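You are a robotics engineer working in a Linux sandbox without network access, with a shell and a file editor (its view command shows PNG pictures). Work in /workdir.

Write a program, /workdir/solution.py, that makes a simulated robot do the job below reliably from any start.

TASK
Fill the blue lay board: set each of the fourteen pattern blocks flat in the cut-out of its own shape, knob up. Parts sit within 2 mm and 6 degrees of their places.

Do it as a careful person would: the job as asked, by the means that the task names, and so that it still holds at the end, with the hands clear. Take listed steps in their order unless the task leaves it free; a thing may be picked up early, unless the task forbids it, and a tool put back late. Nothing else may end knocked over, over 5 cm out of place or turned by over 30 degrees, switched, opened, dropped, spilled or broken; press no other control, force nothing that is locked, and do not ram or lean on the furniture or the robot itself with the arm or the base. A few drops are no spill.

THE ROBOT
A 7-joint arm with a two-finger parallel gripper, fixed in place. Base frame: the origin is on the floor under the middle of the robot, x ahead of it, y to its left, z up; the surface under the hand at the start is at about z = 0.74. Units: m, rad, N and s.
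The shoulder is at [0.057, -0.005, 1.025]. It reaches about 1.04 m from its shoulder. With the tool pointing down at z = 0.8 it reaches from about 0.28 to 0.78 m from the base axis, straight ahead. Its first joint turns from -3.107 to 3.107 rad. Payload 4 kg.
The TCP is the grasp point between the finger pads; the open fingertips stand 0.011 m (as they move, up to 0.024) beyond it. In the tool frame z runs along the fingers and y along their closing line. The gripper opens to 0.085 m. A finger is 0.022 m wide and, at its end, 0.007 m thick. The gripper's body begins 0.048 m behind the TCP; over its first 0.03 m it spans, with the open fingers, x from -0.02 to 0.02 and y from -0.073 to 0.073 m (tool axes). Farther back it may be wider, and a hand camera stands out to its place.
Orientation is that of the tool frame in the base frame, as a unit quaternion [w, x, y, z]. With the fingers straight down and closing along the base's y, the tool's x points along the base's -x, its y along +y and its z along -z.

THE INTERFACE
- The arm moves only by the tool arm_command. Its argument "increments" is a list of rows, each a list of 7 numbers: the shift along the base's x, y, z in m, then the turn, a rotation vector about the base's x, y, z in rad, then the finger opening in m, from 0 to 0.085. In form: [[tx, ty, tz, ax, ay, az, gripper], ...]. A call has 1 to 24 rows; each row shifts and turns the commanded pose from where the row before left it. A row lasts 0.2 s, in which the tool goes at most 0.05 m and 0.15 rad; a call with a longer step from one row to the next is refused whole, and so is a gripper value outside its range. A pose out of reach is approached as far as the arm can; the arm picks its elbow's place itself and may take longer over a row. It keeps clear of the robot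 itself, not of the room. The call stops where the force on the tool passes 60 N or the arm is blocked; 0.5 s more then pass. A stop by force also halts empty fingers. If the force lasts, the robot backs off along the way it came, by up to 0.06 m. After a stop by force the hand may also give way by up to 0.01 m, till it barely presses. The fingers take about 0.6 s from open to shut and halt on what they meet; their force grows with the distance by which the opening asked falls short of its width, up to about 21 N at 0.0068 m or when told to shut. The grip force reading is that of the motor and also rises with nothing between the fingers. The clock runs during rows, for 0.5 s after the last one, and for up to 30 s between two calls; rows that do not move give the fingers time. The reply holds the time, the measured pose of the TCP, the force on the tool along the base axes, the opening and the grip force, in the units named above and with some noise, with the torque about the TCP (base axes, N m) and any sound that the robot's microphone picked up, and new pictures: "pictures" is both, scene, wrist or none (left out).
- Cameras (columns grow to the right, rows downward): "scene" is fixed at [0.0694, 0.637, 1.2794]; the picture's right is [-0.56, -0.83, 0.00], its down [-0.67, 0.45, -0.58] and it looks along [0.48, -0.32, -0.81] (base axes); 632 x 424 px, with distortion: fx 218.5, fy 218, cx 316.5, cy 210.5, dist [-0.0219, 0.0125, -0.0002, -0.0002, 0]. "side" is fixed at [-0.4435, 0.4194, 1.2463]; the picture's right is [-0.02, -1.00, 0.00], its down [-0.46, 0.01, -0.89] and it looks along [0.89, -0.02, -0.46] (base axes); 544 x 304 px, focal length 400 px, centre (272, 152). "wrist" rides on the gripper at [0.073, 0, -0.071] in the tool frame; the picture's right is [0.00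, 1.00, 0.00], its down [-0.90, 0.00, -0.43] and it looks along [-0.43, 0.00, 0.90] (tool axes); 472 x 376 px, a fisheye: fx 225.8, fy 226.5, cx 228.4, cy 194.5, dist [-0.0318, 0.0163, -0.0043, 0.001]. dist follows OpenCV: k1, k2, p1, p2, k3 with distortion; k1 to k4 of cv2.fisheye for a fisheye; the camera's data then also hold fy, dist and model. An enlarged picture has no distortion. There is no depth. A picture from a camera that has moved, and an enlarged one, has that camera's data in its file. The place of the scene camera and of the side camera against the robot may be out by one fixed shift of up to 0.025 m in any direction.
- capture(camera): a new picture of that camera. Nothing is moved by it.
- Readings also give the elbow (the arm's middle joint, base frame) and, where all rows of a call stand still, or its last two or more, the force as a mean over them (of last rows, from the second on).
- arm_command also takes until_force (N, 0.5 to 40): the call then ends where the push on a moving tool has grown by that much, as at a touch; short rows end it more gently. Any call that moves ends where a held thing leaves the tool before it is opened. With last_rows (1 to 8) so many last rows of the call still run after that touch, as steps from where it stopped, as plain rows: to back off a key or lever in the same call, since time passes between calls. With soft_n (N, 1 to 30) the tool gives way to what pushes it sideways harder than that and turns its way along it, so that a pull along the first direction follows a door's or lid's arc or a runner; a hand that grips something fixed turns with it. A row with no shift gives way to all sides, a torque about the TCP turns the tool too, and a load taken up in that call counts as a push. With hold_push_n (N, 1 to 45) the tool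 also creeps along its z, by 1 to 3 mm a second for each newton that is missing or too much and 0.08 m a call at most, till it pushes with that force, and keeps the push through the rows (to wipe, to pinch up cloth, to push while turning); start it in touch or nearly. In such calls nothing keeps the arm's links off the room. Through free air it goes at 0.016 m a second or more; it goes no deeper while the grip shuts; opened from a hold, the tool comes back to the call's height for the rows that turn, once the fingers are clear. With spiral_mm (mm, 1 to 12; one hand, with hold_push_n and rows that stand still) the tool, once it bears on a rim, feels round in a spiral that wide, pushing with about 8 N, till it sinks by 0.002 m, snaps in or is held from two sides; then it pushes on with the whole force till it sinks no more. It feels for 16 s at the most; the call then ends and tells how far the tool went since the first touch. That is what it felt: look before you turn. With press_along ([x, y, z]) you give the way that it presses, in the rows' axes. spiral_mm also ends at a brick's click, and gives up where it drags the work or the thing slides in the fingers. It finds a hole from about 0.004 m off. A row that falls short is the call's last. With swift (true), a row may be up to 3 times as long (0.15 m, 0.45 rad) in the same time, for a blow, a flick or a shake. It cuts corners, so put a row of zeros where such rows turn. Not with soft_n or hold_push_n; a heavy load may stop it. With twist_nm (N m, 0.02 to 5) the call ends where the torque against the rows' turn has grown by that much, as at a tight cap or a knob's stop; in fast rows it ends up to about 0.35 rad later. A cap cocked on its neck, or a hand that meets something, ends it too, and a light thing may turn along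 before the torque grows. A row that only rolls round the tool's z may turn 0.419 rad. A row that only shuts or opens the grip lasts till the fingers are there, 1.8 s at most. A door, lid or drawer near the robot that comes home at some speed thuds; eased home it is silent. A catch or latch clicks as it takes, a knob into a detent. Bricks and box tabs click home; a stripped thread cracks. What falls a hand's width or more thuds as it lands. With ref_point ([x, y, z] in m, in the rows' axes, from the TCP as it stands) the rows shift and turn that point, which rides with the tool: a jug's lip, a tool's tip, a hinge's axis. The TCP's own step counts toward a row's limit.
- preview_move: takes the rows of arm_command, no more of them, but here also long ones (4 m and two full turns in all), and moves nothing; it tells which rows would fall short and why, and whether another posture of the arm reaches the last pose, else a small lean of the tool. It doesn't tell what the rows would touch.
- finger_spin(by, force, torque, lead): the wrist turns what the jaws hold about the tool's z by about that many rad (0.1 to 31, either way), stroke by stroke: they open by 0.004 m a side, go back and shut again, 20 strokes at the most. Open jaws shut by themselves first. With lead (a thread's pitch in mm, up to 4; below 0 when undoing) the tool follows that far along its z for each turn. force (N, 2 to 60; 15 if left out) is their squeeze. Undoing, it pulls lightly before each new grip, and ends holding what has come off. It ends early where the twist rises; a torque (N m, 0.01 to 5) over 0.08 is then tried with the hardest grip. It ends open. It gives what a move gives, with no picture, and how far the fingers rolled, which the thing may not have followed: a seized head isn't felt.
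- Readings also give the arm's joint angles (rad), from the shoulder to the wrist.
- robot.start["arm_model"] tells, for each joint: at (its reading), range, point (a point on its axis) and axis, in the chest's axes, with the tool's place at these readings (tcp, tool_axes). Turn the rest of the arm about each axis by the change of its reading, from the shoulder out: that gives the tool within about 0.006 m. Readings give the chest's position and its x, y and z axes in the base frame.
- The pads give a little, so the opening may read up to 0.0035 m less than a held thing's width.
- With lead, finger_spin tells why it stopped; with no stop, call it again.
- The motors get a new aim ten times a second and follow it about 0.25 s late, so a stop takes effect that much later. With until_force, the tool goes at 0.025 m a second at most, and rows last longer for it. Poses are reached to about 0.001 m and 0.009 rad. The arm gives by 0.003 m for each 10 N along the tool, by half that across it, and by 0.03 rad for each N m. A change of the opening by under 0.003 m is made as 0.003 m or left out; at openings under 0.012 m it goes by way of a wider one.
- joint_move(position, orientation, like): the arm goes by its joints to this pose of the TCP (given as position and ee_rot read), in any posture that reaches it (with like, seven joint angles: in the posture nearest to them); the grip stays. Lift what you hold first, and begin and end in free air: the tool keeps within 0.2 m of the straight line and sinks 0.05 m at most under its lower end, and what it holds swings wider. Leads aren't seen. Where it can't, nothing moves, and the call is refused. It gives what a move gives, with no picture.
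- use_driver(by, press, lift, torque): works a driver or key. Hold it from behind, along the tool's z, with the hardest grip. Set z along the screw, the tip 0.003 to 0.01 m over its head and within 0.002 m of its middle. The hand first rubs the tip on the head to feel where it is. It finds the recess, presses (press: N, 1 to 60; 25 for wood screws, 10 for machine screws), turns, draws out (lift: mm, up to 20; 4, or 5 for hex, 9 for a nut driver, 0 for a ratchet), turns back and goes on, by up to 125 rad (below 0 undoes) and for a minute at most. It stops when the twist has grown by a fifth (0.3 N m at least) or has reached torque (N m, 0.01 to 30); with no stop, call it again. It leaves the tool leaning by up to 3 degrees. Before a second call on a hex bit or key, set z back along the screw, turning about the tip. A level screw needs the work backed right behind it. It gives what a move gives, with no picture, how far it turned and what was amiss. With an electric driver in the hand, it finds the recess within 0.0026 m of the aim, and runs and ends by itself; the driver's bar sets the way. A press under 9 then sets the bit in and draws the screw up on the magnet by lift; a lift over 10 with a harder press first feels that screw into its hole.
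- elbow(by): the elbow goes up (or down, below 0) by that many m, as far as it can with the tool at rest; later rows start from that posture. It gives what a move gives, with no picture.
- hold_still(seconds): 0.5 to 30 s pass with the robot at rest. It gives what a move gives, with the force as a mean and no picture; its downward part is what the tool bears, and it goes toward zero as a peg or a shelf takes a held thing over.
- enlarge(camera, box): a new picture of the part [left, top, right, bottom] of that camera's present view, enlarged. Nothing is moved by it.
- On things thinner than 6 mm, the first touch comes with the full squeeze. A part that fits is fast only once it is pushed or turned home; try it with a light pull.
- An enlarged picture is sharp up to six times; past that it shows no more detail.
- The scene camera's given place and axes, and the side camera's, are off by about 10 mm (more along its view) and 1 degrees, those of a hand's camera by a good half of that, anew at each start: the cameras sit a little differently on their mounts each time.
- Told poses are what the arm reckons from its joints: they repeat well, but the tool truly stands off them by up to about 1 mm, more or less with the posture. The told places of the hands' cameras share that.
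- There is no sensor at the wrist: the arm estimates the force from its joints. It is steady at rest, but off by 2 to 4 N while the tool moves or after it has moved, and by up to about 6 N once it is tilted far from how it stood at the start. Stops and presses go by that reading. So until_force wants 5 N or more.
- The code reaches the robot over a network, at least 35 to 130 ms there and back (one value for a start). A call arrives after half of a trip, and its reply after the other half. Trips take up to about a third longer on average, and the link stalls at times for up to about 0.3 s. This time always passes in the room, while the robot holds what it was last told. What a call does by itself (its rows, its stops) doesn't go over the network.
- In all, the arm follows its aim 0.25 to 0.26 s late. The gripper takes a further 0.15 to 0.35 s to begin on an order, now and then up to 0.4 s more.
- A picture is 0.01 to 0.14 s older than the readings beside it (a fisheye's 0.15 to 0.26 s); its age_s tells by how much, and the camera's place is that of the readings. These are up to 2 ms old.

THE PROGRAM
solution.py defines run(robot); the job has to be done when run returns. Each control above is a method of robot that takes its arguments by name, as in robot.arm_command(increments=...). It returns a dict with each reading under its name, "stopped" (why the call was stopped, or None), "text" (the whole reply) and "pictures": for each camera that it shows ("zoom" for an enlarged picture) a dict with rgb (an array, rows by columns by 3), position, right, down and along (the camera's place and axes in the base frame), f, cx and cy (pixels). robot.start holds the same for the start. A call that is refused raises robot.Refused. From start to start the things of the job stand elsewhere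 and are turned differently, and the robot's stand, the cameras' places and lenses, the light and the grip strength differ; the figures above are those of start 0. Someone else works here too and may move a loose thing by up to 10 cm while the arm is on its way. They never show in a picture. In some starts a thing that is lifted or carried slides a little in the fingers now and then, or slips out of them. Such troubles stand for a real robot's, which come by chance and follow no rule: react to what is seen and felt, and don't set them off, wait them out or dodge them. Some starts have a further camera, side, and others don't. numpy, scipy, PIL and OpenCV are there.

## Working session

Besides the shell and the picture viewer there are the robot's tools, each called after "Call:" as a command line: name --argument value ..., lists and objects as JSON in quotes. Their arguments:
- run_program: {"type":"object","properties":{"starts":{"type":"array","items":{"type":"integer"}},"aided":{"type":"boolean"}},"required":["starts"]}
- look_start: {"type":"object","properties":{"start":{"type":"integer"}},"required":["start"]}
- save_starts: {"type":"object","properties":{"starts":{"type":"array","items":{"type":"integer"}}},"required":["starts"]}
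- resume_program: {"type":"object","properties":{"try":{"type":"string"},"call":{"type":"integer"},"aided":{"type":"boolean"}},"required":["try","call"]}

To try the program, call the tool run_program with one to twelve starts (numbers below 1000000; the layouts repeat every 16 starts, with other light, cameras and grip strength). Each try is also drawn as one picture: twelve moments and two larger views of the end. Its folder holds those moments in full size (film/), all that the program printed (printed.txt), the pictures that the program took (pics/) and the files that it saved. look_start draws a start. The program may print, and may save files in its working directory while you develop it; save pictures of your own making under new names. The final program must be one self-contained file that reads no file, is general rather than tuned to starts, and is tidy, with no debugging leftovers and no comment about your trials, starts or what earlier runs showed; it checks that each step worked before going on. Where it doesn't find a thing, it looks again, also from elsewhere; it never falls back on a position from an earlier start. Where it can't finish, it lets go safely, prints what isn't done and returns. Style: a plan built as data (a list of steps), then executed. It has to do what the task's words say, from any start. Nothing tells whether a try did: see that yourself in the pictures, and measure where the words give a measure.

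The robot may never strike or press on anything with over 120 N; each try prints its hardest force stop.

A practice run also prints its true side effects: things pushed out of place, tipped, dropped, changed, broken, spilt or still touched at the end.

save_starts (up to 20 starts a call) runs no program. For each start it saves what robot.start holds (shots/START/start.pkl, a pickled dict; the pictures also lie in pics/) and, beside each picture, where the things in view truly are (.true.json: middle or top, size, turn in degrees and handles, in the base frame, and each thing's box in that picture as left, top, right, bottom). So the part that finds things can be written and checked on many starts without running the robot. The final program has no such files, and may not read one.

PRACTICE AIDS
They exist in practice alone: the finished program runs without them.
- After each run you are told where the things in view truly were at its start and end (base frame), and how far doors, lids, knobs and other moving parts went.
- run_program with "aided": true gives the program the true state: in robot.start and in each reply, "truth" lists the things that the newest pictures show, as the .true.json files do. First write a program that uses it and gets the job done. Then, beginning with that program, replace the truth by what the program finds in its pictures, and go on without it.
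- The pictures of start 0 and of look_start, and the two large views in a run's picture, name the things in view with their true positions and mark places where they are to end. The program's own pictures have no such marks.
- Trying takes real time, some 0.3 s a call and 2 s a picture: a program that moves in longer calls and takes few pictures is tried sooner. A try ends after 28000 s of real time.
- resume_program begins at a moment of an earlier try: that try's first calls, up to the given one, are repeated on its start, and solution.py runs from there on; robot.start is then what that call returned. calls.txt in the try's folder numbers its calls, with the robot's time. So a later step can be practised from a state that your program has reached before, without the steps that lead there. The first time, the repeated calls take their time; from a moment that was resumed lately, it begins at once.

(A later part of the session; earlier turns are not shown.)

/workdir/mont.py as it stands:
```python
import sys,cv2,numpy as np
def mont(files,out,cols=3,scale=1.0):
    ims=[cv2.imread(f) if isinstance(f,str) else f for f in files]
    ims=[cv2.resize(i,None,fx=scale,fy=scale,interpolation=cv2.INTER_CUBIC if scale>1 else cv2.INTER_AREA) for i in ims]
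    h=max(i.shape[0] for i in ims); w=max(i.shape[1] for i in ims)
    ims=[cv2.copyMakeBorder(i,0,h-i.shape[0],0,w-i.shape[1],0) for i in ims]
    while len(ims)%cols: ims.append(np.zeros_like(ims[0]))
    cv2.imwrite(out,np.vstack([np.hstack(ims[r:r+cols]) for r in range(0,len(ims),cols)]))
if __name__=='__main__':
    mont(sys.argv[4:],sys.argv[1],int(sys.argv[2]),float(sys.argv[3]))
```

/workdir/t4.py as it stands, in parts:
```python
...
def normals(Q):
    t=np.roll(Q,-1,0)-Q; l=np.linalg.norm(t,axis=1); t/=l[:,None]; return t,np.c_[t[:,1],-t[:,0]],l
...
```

```bash
cd /workdir; mkdir -p src; cat > src/a_head.py <<'EOF'
"""Fill the lay board with its fourteen pattern blocks.

The board is read from several sides, which gives the outline of each cut-out
and the true mount of the hand camera.  Each loose block is then matched to an
outline, taken by its knob, lined up over its cut-out with block and board in
one picture, lowered in and checked.  Units: m, rad, N.
"""
from dataclasses import dataclass

import cv2
import numpy as np
from scipy import ndimage
from scipy.optimize import least_squares
from scipy.spatial import cKDTree
from scipy.spatial.transform import Rotation

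# The bench and the parts.
BLOCK_COUNT = 14
BENCH_Z = 0.740
BENCH_HALF = np.array([0.60, 0.225])    # along and across; a wall runs behind it
BOARD_HALF = np.array([0.166, 0.119])   # the board lies in the middle of the bench
BOARD_Z = BENCH_Z + 0.018
RECESS = 0.004                          # depth of a cut-out
THICKNESS = 0.006                       # of a block, without its knob
PLAY = 0.0007                           # between a block and the rim of its cut-out
SEAM = 0.0027                           # from that rim to the line printed on the block
KNOB_RADIUS = 0.0065
KNOB_HEIGHT = 0.020
LYING_Z = BENCH_Z + THICKNESS           # top face of a block on the bench
SEATED_Z = BOARD_Z - RECESS + THICKNESS  # and of one in its cut-out

EOF
cat > src/b_geom.py <<'EOF'

# ---------------------------------------------------------------- geometry

def turn(vector):
    return Rotation.from_rotvec(vector).as_matrix()


def frame(position=(0, 0, 0), rotation=np.eye(3)):
    pose = np.eye(4)
    pose[:3, :3], pose[:3, 3] = rotation, position
    return pose


def nudge(step):
    """The pose for a shift and a rotation vector, six numbers."""
    return frame(step[:3], turn(step[3:]))


def flat(xy, z, yaw=0.0):
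    return frame((xy[0], xy[1], z), turn((0, 0, yaw)))


def raised(pose, height):
    return frame((0, 0, height)) @ pose


def carry(pose, points):
    """Points given in a frame, in the frame's parent; 2-d points lie at z = 0."""
    points = np.asarray(points, float)
    return points @ pose[:3, :points.shape[-1]].T + pose[:3, 3]


def at_height(xy, z):
    xy = np.asarray(xy, float)
    return np.concatenate([xy, np.full(xy.shape[:-1] + (1,), z)], axis=-1)


def heading(pose):
    return np.arctan2(pose[1, 0], pose[0, 0])


def tilt(pose):
    return np.arccos(min(abs(pose[2, 2]), 1.0))


def wrap(angle):
    return (angle + np.pi) % (2 * np.pi) - np.pi


def ring(radius, count=16):
    angles = np.arange(count) * 2 * np.pi / count
    return radius * np.c_[np.cos(angles), np.sin(angles)]


def area_and_middle(points):
    """Signed area and centroid of a polygon."""
    here = points[:, :2]
    there = np.roll(here, -1, axis=0)
    cross = here[:, 0] * there[:, 1] - there[:, 0] * here[:, 1]
    return cross.sum() / 2, cross @ (here + there) / (3 * cross.sum())


class Outline:
    """A closed curve: evenly spaced points with their outward normals."""

    def __init__(self, points, spacing=0.0005):
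        points = points[:, :2] if area_and_middle(points)[0] > 0 else points[::-1, :2]
        loop = np.vstack([points, points[:1]])
        run = np.r_[0, np.cumsum(np.linalg.norm(np.diff(loop, axis=0), axis=1))]
        marks = np.linspace(0, run[-1], int(run[-1] / spacing), endpoint=False)
        self.points = np.c_[np.interp(marks, run, loop[:, 0]), np.interp(marks, run, loop[:, 1])]
        along = ndimage.gaussian_filter1d(self.points, 1.6, axis=0, order=1, mode="wrap")
        self.normals = np.c_[along[:, 1], -along[:, 0]] / np.linalg.norm(along, axis=1)[:, None]
        self.area, self.middle = area_and_middle(self.points)

    def inset(self, depth):
        """Points and normals of the curve that much further in, corners left out."""
        points = self.points - depth * self.normals
        bend = np.sum(np.roll(self.normals, 2, axis=0) * np.roll(self.normals, -2, axis=0), axis=1)
        keep = (bend > np.cos(0.3)) & (cKDTree(self.points).query(points)[0] > depth - 0.0001)
        return points[keep], self.normals[keep]

EOF
cat > src/c_view.py <<'EOF'

# ---------------------------------------------------------------- pictures

class View:
    """A picture with its camera; `mount` corrects the camera's told pose."""

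    def __init__(self, picture, mount=np.eye(4)):
        axes = np.c_[picture["right"], picture["down"], picture["along"]]
        self.told = frame(picture["position"], Rotation.from_matrix(axes).as_matrix())
        self.pose = self.told @ mount
        self.rgb = picture["rgb"].astype(np.float32)
        self.size = np.array(self.rgb.shape[1::-1])
        self.focal = np.array([picture["f"], picture.get("fy", picture["f"])])
        self.centre = np.array([picture["cx"], picture["cy"]]) - 0.5
        self.model, self.dist = picture.get("model"), picture.get("dist")

    def project(self, points, pose=None):
        """Pixels of points in the base frame."""
        pose = self.pose if pose is None else pose
        rays = (points - pose[:3, 3]) @ pose[:3, :3]
        side, depth = rays[..., :2], rays[..., 2:]
        if self.model == "fisheye":
            radius = np.maximum(np.linalg.norm(side, axis=-1, keepdims=True), 1e-9)
            angle = np.arctan2(radius, depth)
            plane = side / radius * angle * np.polyval(np.r_[self.dist[::-1], 1], angle ** 2)
        else:
            plane = side / np.maximum(depth, 1e-3)
            if self.model == "radial":
                square = np.sum(plane ** 2, axis=-1, keepdims=True)
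                plane = plane * (1 + self.dist[0] * square + self.dist[1] * square ** 2)
        return plane * self.focal + self.centre

    def on_level(self, pixels, z):
        """Where the rays of pixels of an undistorted picture meet the height z."""
        rays = at_height((pixels - self.centre) / self.focal, 1.0) @ self.pose[:3, :3].T
        return self.pose[:3, 3] + rays * (z - self.pose[2, 3]) / rays[:, 2:]

    def shows(self, pixels, border=2):
        return np.all((pixels > border) & (pixels < self.size - 1 - border), axis=-1)

    def colours(self, points):
        """The colours at a 2-d array of points; black outside the picture."""
        pixels = np.clip(self.project(points), -1e4, 1e4).astype(np.float32)
        return cv2.remap(self.rgb, pixels[..., 0], pixels[..., 1], cv2.INTER_LINEAR)

    def grey(self):
        """The tint of what is grey in the picture."""
        pixels = self.rgb[::4, ::4].reshape(-1, 3)
        top, low = pixels.max(axis=1), pixels.min(axis=1)
        pixels = pixels[(top > 45) & (top < 250) & (low > 0.76 * top)]
        if len(pixels) < 500:
            return np.ones(3)
        return np.median(pixels / pixels.mean(axis=1, keepdims=True), axis=0)


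class Patch:
    """A square of a plane, as a grid of points."""

    def __init__(self, pose, cells, pitch):
        self.pose, self.cells, self.pitch = pose, cells, pitch
        ticks = (np.arange(cells) - cells // 2) * pitch
        self.points = carry(pose, np.stack(np.meshgrid(ticks, ticks), axis=-1))

    def local(self, cell):
        return (np.asarray(cell, float) - self.cells // 2) * self.pitch

    def draw(self, polygon):
        """How much of each cell a polygon, given in the plane's frame, covers."""
        mask = np.zeros((self.cells, self.cells), np.uint8)
        corners = np.round((polygon / self.pitch + self.cells // 2) * 16).astype(np.int32)
        return cv2.fillPoly(mask, [corners], 255, cv2.LINE_8, 4) / np.float32(255)


def channels(rgb):
    return rgb[..., 0], rgb[..., 1], rgb[..., 2], rgb.sum(axis=-1) + 20


def is_blue(rgb):
    red, _, blue, total = channels(rgb)
    return blue - red > 0.08 * total


def is_red(rgb):
    red, green, blue, total = channels(rgb)
    return (red - green > 0.18 * total) & (green - blue < 0.08 * total)


def is_pale_wood(rgb):
    red, green, blue, total = channels(rgb)
    return (green - blue > 0.05 * total) & (green - blue > 1.15 * (red - green)) & (total > 130)


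def is_dark_wood(rgb):
    red, green, blue, total = channels(rgb)
    return (red - green > 0.06 * total) & (red - green > 1.1 * (green - blue)) & ~is_red(rgb)


def summit(scores, allowed=None):
    """For each row, the place of its highest score, to a fraction of a step."""
    ranked = scores if allowed is None else np.where(allowed, scores, -np.inf)
    best = np.clip(ranked.argmax(axis=1), 1, scores.shape[1] - 2)
    rows = np.arange(len(scores))
    before, here, after = (scores[rows, best + k] for k in (-1, 0, 1))
    bend = np.minimum(before - 2 * here + after, -1e-9)
    return best, best + np.clip(0.5 * (before - after) / bend, -1, 1)


def profiles(view, points, normals, reach, margin):
    """Colours across a curve, in steps of a third of a pixel.

    They span `reach` (m) and `margin` pixels more to each side.  Also returns
    the length of a step at each point and the number of the middle step.
    """
    here = view.project(points)
    across = view.project(points + 1e-4 * normals) - here
    sideways = np.cross(normals, np.linalg.svd(normals, full_matrices=False)[2][2])
    along = view.project(points + 1e-4 * sideways) - here
    density = 1e4 * np.abs(across[:, 0] * along[:, 1] - across[:, 1] * along[:, 0]) \
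        / np.linalg.norm(along, axis=1)
    step = 1 / (3 * np.maximum(density, 300))
    half = int(reach / np.median(step)) + 3 * margin
    lines = points[:, None] + normals[:, None] * np.outer(step, np.arange(-half, half + 1))[..., None]
    colours = sum(view.colours(lines + (k * step)[:, None, None] * sideways[:, None]) for k in (-3, 0, 3))
    return colours / 3, step, half


def find_rim(view, points, normals, reach):
    """How far along its normal each point lies from the edge of the board's blue."""
    colours, step, half = profiles(view, points, normals, reach, 5)
    slope = ndimage.gaussian_filter1d(colours[..., 2] - colours[..., 0], 2.2, axis=1, order=1)
    red, _, blue, total = channels(colours)
    allowed = np.roll(is_blue(colours), -9, axis=1) & np.roll(red - blue > 0.05 * total, 9, axis=1)
    allowed[:, :9] = allowed[:, -9:] = False
    best, place = summit(slope, allowed)
    rows = np.arange(len(points))
    found = allowed[rows, best] & (slope[rows, best] > 1.5) & (np.abs(place - best) < 0.9)
    return (place - half) * step, found


def find_seam(view, points, normals, reach):
    """How far along its normal each point lies from a thin dark line on pale wood."""
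    colours, step, half = profiles(view, points, normals, reach, 4)
    light = ndimage.gaussian_filter1d(colours.sum(axis=-1), 1.5, axis=1) + 20
    wood = is_pale_wood(colours / view.tint)
    inner, outer = np.roll(light, 8, axis=1), np.roll(light, -8, axis=1)
    low, high = np.minimum(inner, outer), np.maximum(inner, outer)
    allowed = np.roll(wood, 8, axis=1) & np.roll(wood, -8, axis=1) & (light < 0.975 * low) & (low > 0.8 * high)
    allowed[:, :8] = allowed[:, -8:] = False
    best, place = summit((inner + outer) / (2 * light), allowed)
    found = allowed[np.arange(len(points)), best] & (np.abs(place - best) < 0.9)
    return (place - half) * step, found


def fit_curve(view, pose, points, normals, finder, slack, reaches):
    """Move `pose` until a curve, given in its frame, lies on what `finder` sees.

    `slack` is how far it may be off: three shifts and three turns in its frame.
    Returns the pose and which points were seen where it puts them.
    """
    step, seen = np.zeros(6), np.zeros(len(points), bool)
    for reach in reaches:
        guess = pose @ nudge(step)
        places, ways = carry(guess, points), normals @ guess[:3, :2].T
        offset, found = finder(view, places, ways, reach)
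        if found.sum() < 20:
            return guess, np.zeros(len(points), bool)
        places, ways = places[found], ways[found]
        wanted = view.project(places + offset[found, None] * ways)
        along = view.project(places + 1e-4 * np.cross(guess[:3, 2], ways)) - view.project(places)
        across = np.c_[along[:, 1], -along[:, 0]] / np.linalg.norm(along, axis=1)[:, None]
        scale = max(0.3, 0.3 * reach * view.focal[0] / np.linalg.norm(guess[:3, 3] - view.pose[:3, 3]))

        def misses(step):
            return np.sum((view.project(carry(pose @ nudge(step), points[found])) - wanted) * across, axis=1)

        def costs(step):
            miss = misses(step)
            return np.r_[np.sign(miss) * np.sqrt(np.log1p((miss / scale) ** 2)), step / slack]

        step = least_squares(costs, step, x_scale=1e-3, method="lm", max_nfev=150).x
        seen = found.copy()
        seen[found] = np.abs(misses(step)) < 0.8
    return pose @ nudge(step), seen

EOF
cat > src/d_board.py <<'EOF'

# ---------------------------------------------------------------- the board

def spot_board(view):
    """The board's frame (y away from the robot), roughly, or None."""
    patch = Patch(flat((0.4, 0.0), BOARD_Z), 600, 0.003)
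    colours = view.colours(patch.points) / view.tint
    red, blue = is_red(colours), is_blue(colours)
    mask = cv2.morphologyEx((red | blue).astype(np.uint8), cv2.MORPH_CLOSE, np.ones((5, 5)))
    count, labels = cv2.connectedComponents(cv2.morphologyEx(mask, cv2.MORPH_OPEN, np.ones((5, 5))))
    for label in range(1, count):
        region = labels == label
        if not (0.25 < red[region].mean() < 0.9 and blue[region].mean() > 0.03):
            continue
        middle, sides, angle = cv2.minAreaRect(patch.points[region][:, :2].astype(np.float32))
        if np.all(np.abs(np.sort(sides)[::-1] / (2 * BOARD_HALF) - 1) < 0.25):
            yaw = np.radians(angle) + (np.pi / 2 if sides[0] < sides[1] else 0)
            away = np.dot(middle, (-np.sin(yaw), np.cos(yaw))) > 0
            return flat(middle, BOARD_Z, yaw if away else yaw + np.pi)
    return None


def trace_rim(view, outline, reach):
    """An outline on the board's top, moved onto the rim that the picture shows."""
    offset, found = find_rim(view, at_height(outline.points, BOARD_Z), at_height(outline.normals, 0), reach)
    if found.mean() < 0.8:
        return None
    return Outline((outline.points + offset[:, None] * outline.normals)[found])


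def find_cutouts(view):
    """Outlines of the empty cut-outs that an undistorted picture shows whole."""
    colours = cv2.GaussianBlur(view.rgb, (0, 0), 0.7) / view.tint
    blue, red = colours[..., 2] > colours[..., 0], is_red(colours)
    count, labels = cv2.connectedComponents((~blue).astype(np.uint8), connectivity=4)
    outlines = []
    for label in np.flatnonzero(np.bincount(labels.ravel())[1:] > 100) + 1:
        region = labels == label
        edge = max(cv2.findContours(region.astype(np.uint8), cv2.RETR_EXTERNAL,
                                    cv2.CHAIN_APPROX_NONE)[0], key=len)[:, 0].astype(float)
        if red[region].mean() > 0.4 and view.shows(edge, 4).all():
            edge = ndimage.gaussian_filter1d(edge, 1.2, axis=0, mode="wrap")
            outlines.append(trace_rim(view, Outline(view.on_level(edge, BOARD_Z)), 0.0005))
    return [outline for outline in outlines if outline and 4e-4 < outline.area < 0.01]


def pair_up(points, reference):
    """For each point, the number of its counterpart in a shifted copy of the set."""
    tree = cKDTree(reference)
    shifts = (reference[None] - points[:, None]).reshape(-1, 2)
    shift = min(shifts, key=lambda s: np.minimum(tree.query(points + s)[0], 0.015).sum())
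    return tree.query(points + shift)[1]


def calibrate(views):
    """The camera's mount error from views of the whole board from several sides.

    Each view's pose is corrected too, as the arm stands a little off its
    readings.  Returns the mount and the remaining error in pixels.
    """
    count, give = len(views), np.array([0.0007] * 3 + [0.0015] * 3)
    unknown = None
    for _ in range(2):
        middles = [np.array([outline.middle for outline in find_cutouts(view)]) for view in views]
        if unknown is None:
            reference = max(middles, key=len)
            unknown = np.r_[np.zeros(6 + 6 * count), reference.ravel()]
        numbers = [pair_up(points, reference) for points in middles]
        pixels = [view.project(at_height(points, BOARD_Z)) for view, points in zip(views, middles)]

        def costs(unknown):
            mount, sways = unknown[:6], unknown[6:6 + 6 * count].reshape(count, 6)
            places = at_height(unknown[6 + 6 * count:].reshape(-1, 2), BOARD_Z)
            misses = [view.project(places[number], view.told @ nudge(mount + sway)) - seen
                      for view, sway, number, seen in zip(views, sways, numbers, pixels)]
            return np.r_[np.vstack(misses).ravel() / 0.08, (sways / give).ravel(), mount / 0.015]

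        unknown = least_squares(costs, unknown, x_scale=1e-3, loss="soft_l1", f_scale=3).x
        for view, sway in zip(views, unknown[6:6 + 6 * count].reshape(count, 6)):
            view.pose = view.told @ nudge(unknown[:6] + sway)
    error = 0.08 * np.sqrt(np.mean(costs(unknown)[:-6 - 6 * count] ** 2))
    return nudge(unknown[:6]), error

EOF
cat > src/e_block.py <<'EOF'

# ---------------------------------------------------------------- the blocks

class Cutout:
    """A cut-out and the block that fits it; the block's frame lies on its top face."""

    def __init__(self, outline):
        self.middle = outline.middle
        self.outline = Outline(outline.points - outline.middle)
        self.rim, self.rim_normals = (part[::2] for part in outline.inset(0))
        self.seam, self.seam_normals = self.outline.inset(SEAM)
        self.edge = self.outline.inset(PLAY)[0]
        self.radius = np.linalg.norm(self.edge, axis=1).max()
        self.seat = flat(self.middle, SEATED_Z)
        self.filled = False


@dataclass
class Block:
    """A block as seen: the cut-out of its shape, its pose and the share of its seam found."""
    cutout: Cutout
    pose: np.ndarray
    score: float
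    knob: np.ndarray = None     # foot of the knob, in the block's frame


def rough_poses(view, plane, cutouts, yaws, span):
    """For each shape, the best match of its silhouette on a plane: (score, cut-out, pose).

    `span` limits how far from the plane's origin the shape's middle may lie.
    """
    patch = Patch(plane, 160, 0.00125)
    colours = view.colours(patch.points) / view.tint
    wood = is_pale_wood(colours).astype(np.uint8)
    wood = cv2.morphologyEx(wood, cv2.MORPH_CLOSE, np.ones((3, 3)))
    unsure = is_dark_wood(colours) | (colours.sum(axis=-1) < view.black)
    spectrum = np.fft.rfft2(np.where(wood, 1.0, np.where(unsure, 0.0, -1.0)))
    near = np.linalg.norm(patch.points - plane[:3, 3], axis=-1) <= span
    matches = []
    for cutout in cutouts:
        best = (-np.inf, None)
        for yaw in yaws:
            inside = patch.draw(carry(flat((0, 0), 0, yaw), cutout.edge[::3])[:, :2])
            around = cv2.dilate(inside, np.ones((7, 7))) - inside
            border = inside - cv2.erode(inside, np.ones((7, 7)))
            kernel = (inside / inside.sum() + border / border.sum()) / 2 - around / around.sum()
            scores = np.fft.irfft2(spectrum * np.conj(np.fft.rfft2(np.fft.ifftshift(kernel))))
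            row, column = np.unravel_index(np.where(near, scores, -9).argmax(), scores.shape)
            if scores[row, column] > best[0]:
                best = (scores[row, column], plane @ flat(patch.local((column, row)), 0, yaw))
        matches.append((best[0], cutout, best[1]))
    return sorted(matches, key=lambda match: -match[0])


LYING = np.array([0.005, 0.005, 0.001, 0.003, 0.003, 0.1])
ANYHOW = np.array([0.005, 0.005, 0.005, 0.1, 0.1, 0.1])


def fit_block(view, cutout, pose, slack, reaches=(0.003, 0.002, 0.001, 0.0005)):
    pose, seen = fit_curve(view, pose, cutout.seam, cutout.seam_normals, find_seam, slack, reaches)
    return Block(cutout, pose, seen.mean())


def find_knob(view, block):
    """The foot of a block's knob in the block's frame, or None."""
    patch = Patch(block.pose, 400, 0.0004)
    dark = is_dark_wood(view.colours(patch.points) / view.tint).astype(np.float32)
    room = cv2.erode(patch.draw(block.cutout.edge), np.ones((21, 21))) > 0
    eye = carry(np.linalg.inv(block.pose), view.pose[:3, 3])
    knob, small = np.zeros(2), Patch(block.pose, 241, patch.pitch)
    for _ in range(3):
        stretch = eye[2] / (eye[2] - KNOB_HEIGHT)
        top = (knob + ring(KNOB_RADIUS) - eye[:2]) * stretch + eye[:2] - knob
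        inside = small.draw(cv2.convexHull(np.vstack([ring(KNOB_RADIUS), top]).astype(np.float32))[:, 0])
        around = cv2.dilate(inside, np.ones((9, 9))) - inside
        scores = cv2.filter2D(dark, -1, inside / inside.sum() - 0.5 * around / around.sum())
        row, column = np.unravel_index(np.where(room, scores, -9).argmax(), scores.shape)
        knob = patch.local((column, row))
    return knob if scores[row, column] > 0.45 else None

EOF
python3 - <<'EOF'
s=open('/workdir/src/c_view.py').read()
s=s.replace('''        self.model, self.dist = picture.get("model"), picture.get("dist")
''','''        self.model, self.dist = picture.get("model"), picture.get("dist")
        self.tint = self.grey()
        self.black = 0.4 * np.median(self.rgb.sum(axis=-1))
''')
open('/workdir/src/c_view.py','w').write(s)
EOF
cat > build.sh <<'EOF'
#!/bin/bash
cd /workdir; cat src/[a-z]_*.py > sol.py; cp sol.py solution.py; [ -n "$1" ] && cat $1 >> solution.py; python3 -m pyflakes solution.py 2>/dev/null; python3 -c "import ast;ast.parse(open('solution.py').read())"
EOF
chmod +x build.sh; ./build.sh
cat > t6.py <<'EOF'
from sol import *
import pickle,time,json
np.set_printoptions(precision=2,suppress=True,linewidth=170)
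for s in range(16):
    d=pickle.load(open(f'shots/{s}/start.pkl','rb')); o=[]
    for c in d['pictures']:
        b=spot_board(View(d['pictures'][c])); o.append((c,None if b is None else (np.round(b[:2,3],3).tolist(),round(np.degrees(heading(b)),1))))
    print(s,o)
M={}
for run in ('003_start1','003_start12','004_start7','004_start6','004_start2'):
    L=pickle.load(open(f'runs/{run}/log.pkl','rb')); t0=time.time()
    V=[View(r['pictures']['zoom']) for t,r in L if t=='board']
    mount,err=calibrate(V); print(run,[len(find_cutouts(v)) for v in V],mount[:3,3]*1e3,Rotation.from_matrix(mount[:3,:3]).as_rotvec()*1e3,round(err,3),round(time.time()-t0,1))
    O=find_cutouts(V[1]); own=np.linalg.inv(V[4].told)@V[4].pose
    T=[View(r['pictures']['zoom'],own) for t,r in L if t=='tile']; O2=[]; nn=0
    for o in O:
        ok=[v for v in T if v.shows(v.project(at_height(o.points,BOARD_Z)),8).all()]
        if ok:
            v=max(ok,key=lambda v:v.focal[0]); o2=trace_rim(v,o,0.001); o2=o2 and trace_rim(v,o2,0.0003); nn+=o2 is not None; o=o2 or o
        O2.append(o)
    print(nn,np.sort([o.area*1e6 for o in O2]).round(0)); M[run]=(mount,O2)
pickle.dump(M,open('M.pkl','wb'))
EOF
python3 t6.py
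```

```text
0 [('scene', ([0.371, 0.377], np.float64(-45.8))), ('wrist', ([0.375, 0.354], np.float64(-45.0))), ('side', ([0.372, 0.387], np.float64(-45.0)))]
1 [('scene', ([0.541, 0.027], np.float64(-90.0))), ('wrist', ([0.525, 0.002], np.float64(-90.0))), ('side', ([0.529, 0.054], np.float64(-90.0)))]
2 [('scene', ([0.541, 0.043], np.float64(-90.0))), ('wrist', ([0.514, 0.045], np.float64(-90.0))), ('side', ([0.518, 0.054], np.float64(-90.0)))]
3 [('scene', ([0.488, -0.025], np.float64(-88.5))), ('wrist', ([0.47, -0.052], np.float64(-90.0))), ('side', ([0.502, 0.027], np.float64(-90.0)))]
4 [('scene', ([0.458, 0.398], np.float64(-45.0))), ('wrist', ([0.428, 0.374], np.float64(-45.0))), ('side', ([0.446, 0.389], np.float64(-45.0)))]
5 [('scene', ([0.561, -0.008], np.float64(-90.0))), ('wrist', ([0.572, -0.003], np.float64(-89.4))), ('side', ([0.571, -0.046], np.float64(-90.0)))]
6 [('scene', ([0.366, 0.424], np.float64(-45.0))), ('wrist', ([0.359, 0.373], np.float64(-45.0))), ('side', ([0.35, 0.409], np.float64(-45.0)))]
7 [('scene', ([0.614, 0.048], np.float64(-90.0))), ('wrist', ([0.618, 0.053], np.float64(-90.0))), ('side', None)]
8 [('scene', ([0.374, 0.368], np.float64(-43.2))), ('wrist', ([0.402, 0.334], np.float64(-45.7))), ('side', ([0.384, 0.371], np.float64(-45.0)))]
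9 [('scene', ([0.451, 0.412], np.float64(-45.7))), ('wrist', ([0.452, 0.376], np.float64(-45.0))), ('side', ([0.435, 0.374], np.float64(-45.0)))]
10 [('scene', ([0.491, 0.052], np.float64(-90.0))), ('wrist', ([0.469, 0.048], np.float64(-90.0))), ('side', ([0.498, 0.09], np.float64(-91.0)))]
11 [('scene', ([0.467, -0.077], np.float64(-90.0))), ('wrist', ([0.475, -0.095], np.float64(-90.0))), ('side', ([0.464, -0.09], np.float64(-90.0)))]
12 [('scene', ([0.393, 0.366], np.float64(-45.0))), ('wrist', ([0.4, 0.345], np.float64(-45.0))), ('side', ([0.426, 0.328], np.float64(-45.0)))]
13 [('scene', ([0.359, 0.417], np.float64(-46.0))), ('wrist', ([0.332, 0.41], np.float64(-45.0))), ('side', ([0.298, 0.423], np.float64(-44.4)))]
14 [('scene', ([0.498, 0.33], np.float64(-45.0))), ('wrist', ([0.506, 0.315], np.float64(-45.0))), ('side', ([0.479, 0.33], np.float64(-45.0)))]
15 [('scene', ([0.444, 0.294], np.float64(-45.0))), ('wrist', ([0.441, 0.305], np.float64(-45.0))), ('side', ([0.432, 0.311], np.float64(-45.0)))]
003_start1 [14, 14, 14, 14, 12] [-0.48 -4.04 -8.13] [-12.66  -0.26   1.31] 0.029 1.4
14 [1125. 1130. 1148. 1175. 1353. 1887. 2541. 2545. 3551. 3557. 3718. 3726. 5214. 5908.]
003_start12 [14, 14, 14, 14, 12] [-1.34  0.7  11.23] [ 3.1  -7.23 -0.96] 0.041 1.3
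14 [1104. 1112. 1134. 1165. 1335. 1866. 2509. 2517. 3511. 3516. 3681. 3688. 5160. 5840.]
004_start7 [14, 14, 14, 14, 11] [-0.23  7.92 -5.47] [ 3.4  -0.82 -1.19] 0.035 1.2
14 [1138. 1138. 1157. 1190. 1365. 1913. 2551. 2575. 3580. 3581. 3762. 3763. 5248. 5930.]
004_start6 [14, 14, 14, 14, 11] [0.27 7.21 8.62] [-9.07 -4.81 -3.22] 0.04 1.3
14 [1127. 1130. 1161. 1188. 1367. 1901. 2556. 2570. 3575. 3577. 3752. 3760. 5262. 5940.]
004_start2 [14, 14, 14, 14, 12] [4.85 2.46 9.56] [-16.66  -4.17  -0.71] 0.031 1.3
13 [1101. 1134. 1156. 1184. 1364. 1901. 2549. 2562. 3567. 3569. 3642. 3751. 5244. 5949.]
```

```bash
cd /workdir; cat > t7.py <<'EOF'
from sol import *
import sol,pickle,time,json
from mont import mont
np.set_printoptions(precision=2,suppress=True,linewidth=170)
M=pickle.load(open('M.pkl','rb')); ims=[]; A=[]
for run,(mount,O) in M.items():
    L=pickle.load(open(f'runs/{run}/log.pkl','rb')); C=sorted([Cutout(o) for o in O],key=lambda c:c.outline.area); t0=time.time(); line=[]
    for t,r in L:
        if not isinstance(t,tuple): continue
        x=t[1]; v=View(r['pictures']['zoom'],mount)
        m=rough_poses(v,flat(x['centre'],LYING_Z),C,np.arange(72)*np.pi/36,0.04)
        B=sorted([fit_block(v,c,p,LYING) for s,c,p in m[:4]],key=lambda b:-b.score); b=B[0]
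        other=[k.score for k in B if abs(k.cutout.outline.area/b.cutout.outline.area-1)>0.015]
        f=fit_block(v,b.cutout,b.pose,ANYHOW,(0.001,0.0005))
        k=find_knob(v,b)
        line.append('%s#%d r%.2f s%.2f/%.2f'%(x['name'][:4],C.index(b.cutout),m[0][0],b.score,max(other+[0])))
        A.append((run,C.index(b.cutout),b.cutout.radius,(f.pose[2,3]-LYING_Z)*1e3,np.degrees(tilt(f.pose)),k*1e3 if k is not None else None, v.pose[2,3]-LYING_Z))
        if len(ims)<8 and run=='004_start7' or b.score<0.6:
            im=cv2.resize(r['pictures']['zoom']['rgb'][...,::-1],None,fx=2,fy=2,interpolation=cv2.INTER_CUBIC)
            def dr(P,c):
                for u in v.project(carry(f.pose,P)): cv2.circle(im,tuple(((u*2+0.5)*16).astype(int).tolist()),10,c,-1,cv2.LINE_AA,4)
            dr(b.cutout.seam[::4],(0,0,255)); dr(b.cutout.edge[::4],(255,0,0)); dr(at_height(b.cutout.edge[::4],-THICKNESS),(255,255,0))
            if k is not None: dr(k+ring(KNOB_RADIUS,24),(0,255,0)); dr(at_height(k+ring(KNOB_RADIUS,24),KNOB_HEIGHT),(0,255,255))
            ims.append(im[220:740,200:760])
    print(run,round(time.time()-t0),' | '.join(line))
for i in range(14):
    a=[x for x in A if x[1]==i]
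    if a: print(i,'r%.0f'%(a[0][2]*1e3),'dz',np.array([x[3] for x in a]),'tilt',np.array([x[4] for x in a]),'knob',np.median([x[5] for x in a],0),np.ptp([x[5] for x in a],axis=0))
mont(ims[:8],'v/a.png',4,0.9)
EOF
python3 t7.py
```

```text
003_start1 10 skir#13 r1.80 s1.00/0.44 | pock#3 r1.73 s1.00/0.38 | slee#6 r1.71 s1.00/0.31 | bodi#9 r1.83 s1.00/0.56 | coll#4 r1.67 s0.90/0.33 | cuff#2 r1.57 s0.88/0.88 | bodi#10 r1.80 s1.00/0.57 | cuff#1 r1.70 s0.92/0.92 | slee#6 r1.78 s1.00/0.27 | bodi#11 r1.78 s1.00/0.57 | bodi#8 r1.83 s1.00/0.57 | faci#0 r1.68 s0.86/0.31 | skir#12 r1.57 s1.00/0.45 | yoke#5 r1.68 s0.93/0.49
003_start12 9 cuff#2 r1.70 s0.91/0.91 | skir#13 r1.67 s0.99/0.44 | bodi#9 r1.85 s1.00/0.56 | pock#3 r1.76 s1.00/0.37 | bodi#10 r1.83 s1.00/0.58 | slee#7 r1.81 s1.00/0.28 | coll#4 r1.65 s0.89/0.19 | yoke#5 r1.74 s0.95/0.37 | slee#6 r1.72 s1.00/0.27 | skir#12 r1.89 s1.00/0.46 | bodi#8 r1.80 s1.00/0.57 | cuff#2 r1.70 s0.93/0.93 | bodi#11 r1.77 s1.00/0.57 | faci#1 r1.50 s0.83/0.19
004_start7 9 slee#7 r1.70 s1.00/0.27 | bodi#9 r1.90 s1.00/0.56 | cuff#2 r1.56 s0.90/0.89 | coll#4 r1.66 s0.89/0.22 | skir#13 r1.69 s1.00/0.40 | pock#3 r1.85 s1.00/0.38 | bodi#10 r1.80 s1.00/0.57 | slee#6 r1.79 s1.00/0.27 | yoke#5 r1.40 s0.91/0.49 | skir#12 r1.77 s1.00/0.46 | bodi#11 r1.73 s1.00/0.57 | faci#0 r1.68 s0.87/0.21 | cuff#2 r1.16 s0.84/0.80 | bodi#8 r1.75 s1.00/0.56
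004_start6 8 slee#7 r1.82 s1.00/0.27 | pock#3 r1.64 s0.88/0.38 | bodi#9 r1.84 s1.00/0.56 | skir#13 r1.75 s0.99/0.49 | cuff#2 r1.70 s0.90/0.82 | bodi#10 r1.86 s1.00/0.57 | coll#4 r1.45 s0.90/0.34 | yoke#5 r1.59 s0.99/0.49 | skir#12 r1.77 s1.00/0.46 | bodi#11 r1.62 s1.00/0.57 | bodi#8 r1.83 s1.00/0.56 | faci#0 r1.71 s0.92/0.24 | cuff#2 r1.64 s0.88/0.86 | slee#7 r1.46 s0.89/0.28
004_start2 9 bodi#10 r1.77 s0.99/0.58 | pock#3 r1.56 s0.85/0.39 | bodi#9 r1.73 s1.00/0.56 | skir#13 r1.70 s1.00/0.48 | slee#7 r1.81 s1.00/0.31 | coll#4 r1.80 s0.93/0.29 | cuff#2 r1.42 s0.88/0.88 | faci#0 r1.40 s0.83/0.21 | bodi#11 r1.74 s1.00/0.57 | yoke#5 r1.70 s0.97/0.37 | skir#12 r1.79 s1.00/0.44 | cuff#2 r1.73 s0.90/0.89 | slee#7 r1.84 s1.00/0.30 | bodi#8 r1.54 s0.95/0.56
0 r28 dz [-0.64 -1.02 -0.19  0.48] tilt [2.11 3.51 3.98 0.57] knob [-8.   4.4] [1.6 6.4]
1 r27 dz [ 0.67 -1.63] tilt [0.49 1.16] knob [-4.6 -2.4] [8.4 0.8]
2 r27 dz [ 0.23 -0.56 -0.64 -2.05 -1.03 -0.43 -0.2  -0.56 -0.84] tilt [1.21 1.71 1.58 0.93 0.57 2.67 1.55 0.49 2.08] knob [ 0.4 -2.4] [2.8 1.2]
3 r22 dz [-1.37 -0.1  -1.5  -0.29 -1.28] tilt [0.64 0.99 0.49 0.32 0.31] knob [-1.6 -0.8] [1.6 1.6]
4 r35 dz [-2.37 -0.43 -0.89 -0.21 -1.28] tilt [2.46 1.68 2.48 0.83 3.28] knob [ 4.  -0.4] [2.  3.2]
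5 r37 dz [-0.35 -0.15 -2.    0.19 -0.95] tilt [1.14 0.96 0.88 0.7  1.25] knob [  1.2 -16. ] [12.8  6.4]
6 r35 dz [ 0.28 -0.52  0.53 -0.25] tilt [0.33 0.59 0.37 0.17] knob [ 2.4 -0.4] [1.6 1.6]
7 r34 dz [-0.74 -1.1  -0.37 -0.58 -0.79 -1.15] tilt [0.5  0.13 0.58 0.08 0.16 0.94] knob [ 2.6 -0.4] [2. 2.]
8 r46 dz [-1.28 -0.58 -0.92 -0.25 -1.01] tilt [0.15 0.22 0.21 0.03 0.08] knob [-7.2  0. ] [2.4 6.8]
9 r46 dz [-1.28 -0.64 -1.1  -0.72 -0.88] tilt [0.52 0.21 0.42 0.32 0.44] knob [-7.2 -2. ] [4. 6.]
10 r44 dz [-1.03 -0.74 -1.26 -0.06  1.66] tilt [0.39 0.12 0.74 0.47 1.26] knob [-7.2  0.4] [2.8 7.2]
11 r44 dz [-0.49 -0.7  -1.12  0.06 -1.23] tilt [0.23 0.34 0.36 0.3  0.23] knob [-6.4 -2.4] [4.8 4.8]
12 r62 dz [-0.15 -0.43  0.02 -0.11 -0.35] tilt [0.29 0.89 1.81 1.19 1.79] knob [23.2 -0.4] [ 6.8 17.2]
13 r59 dz [-0.   -0.21  1.42  1.68  0.38] tilt [0.21 0.87 0.44 1.72 0.82] knob [-16.8  -0.4] [ 4.8 13.6]
```

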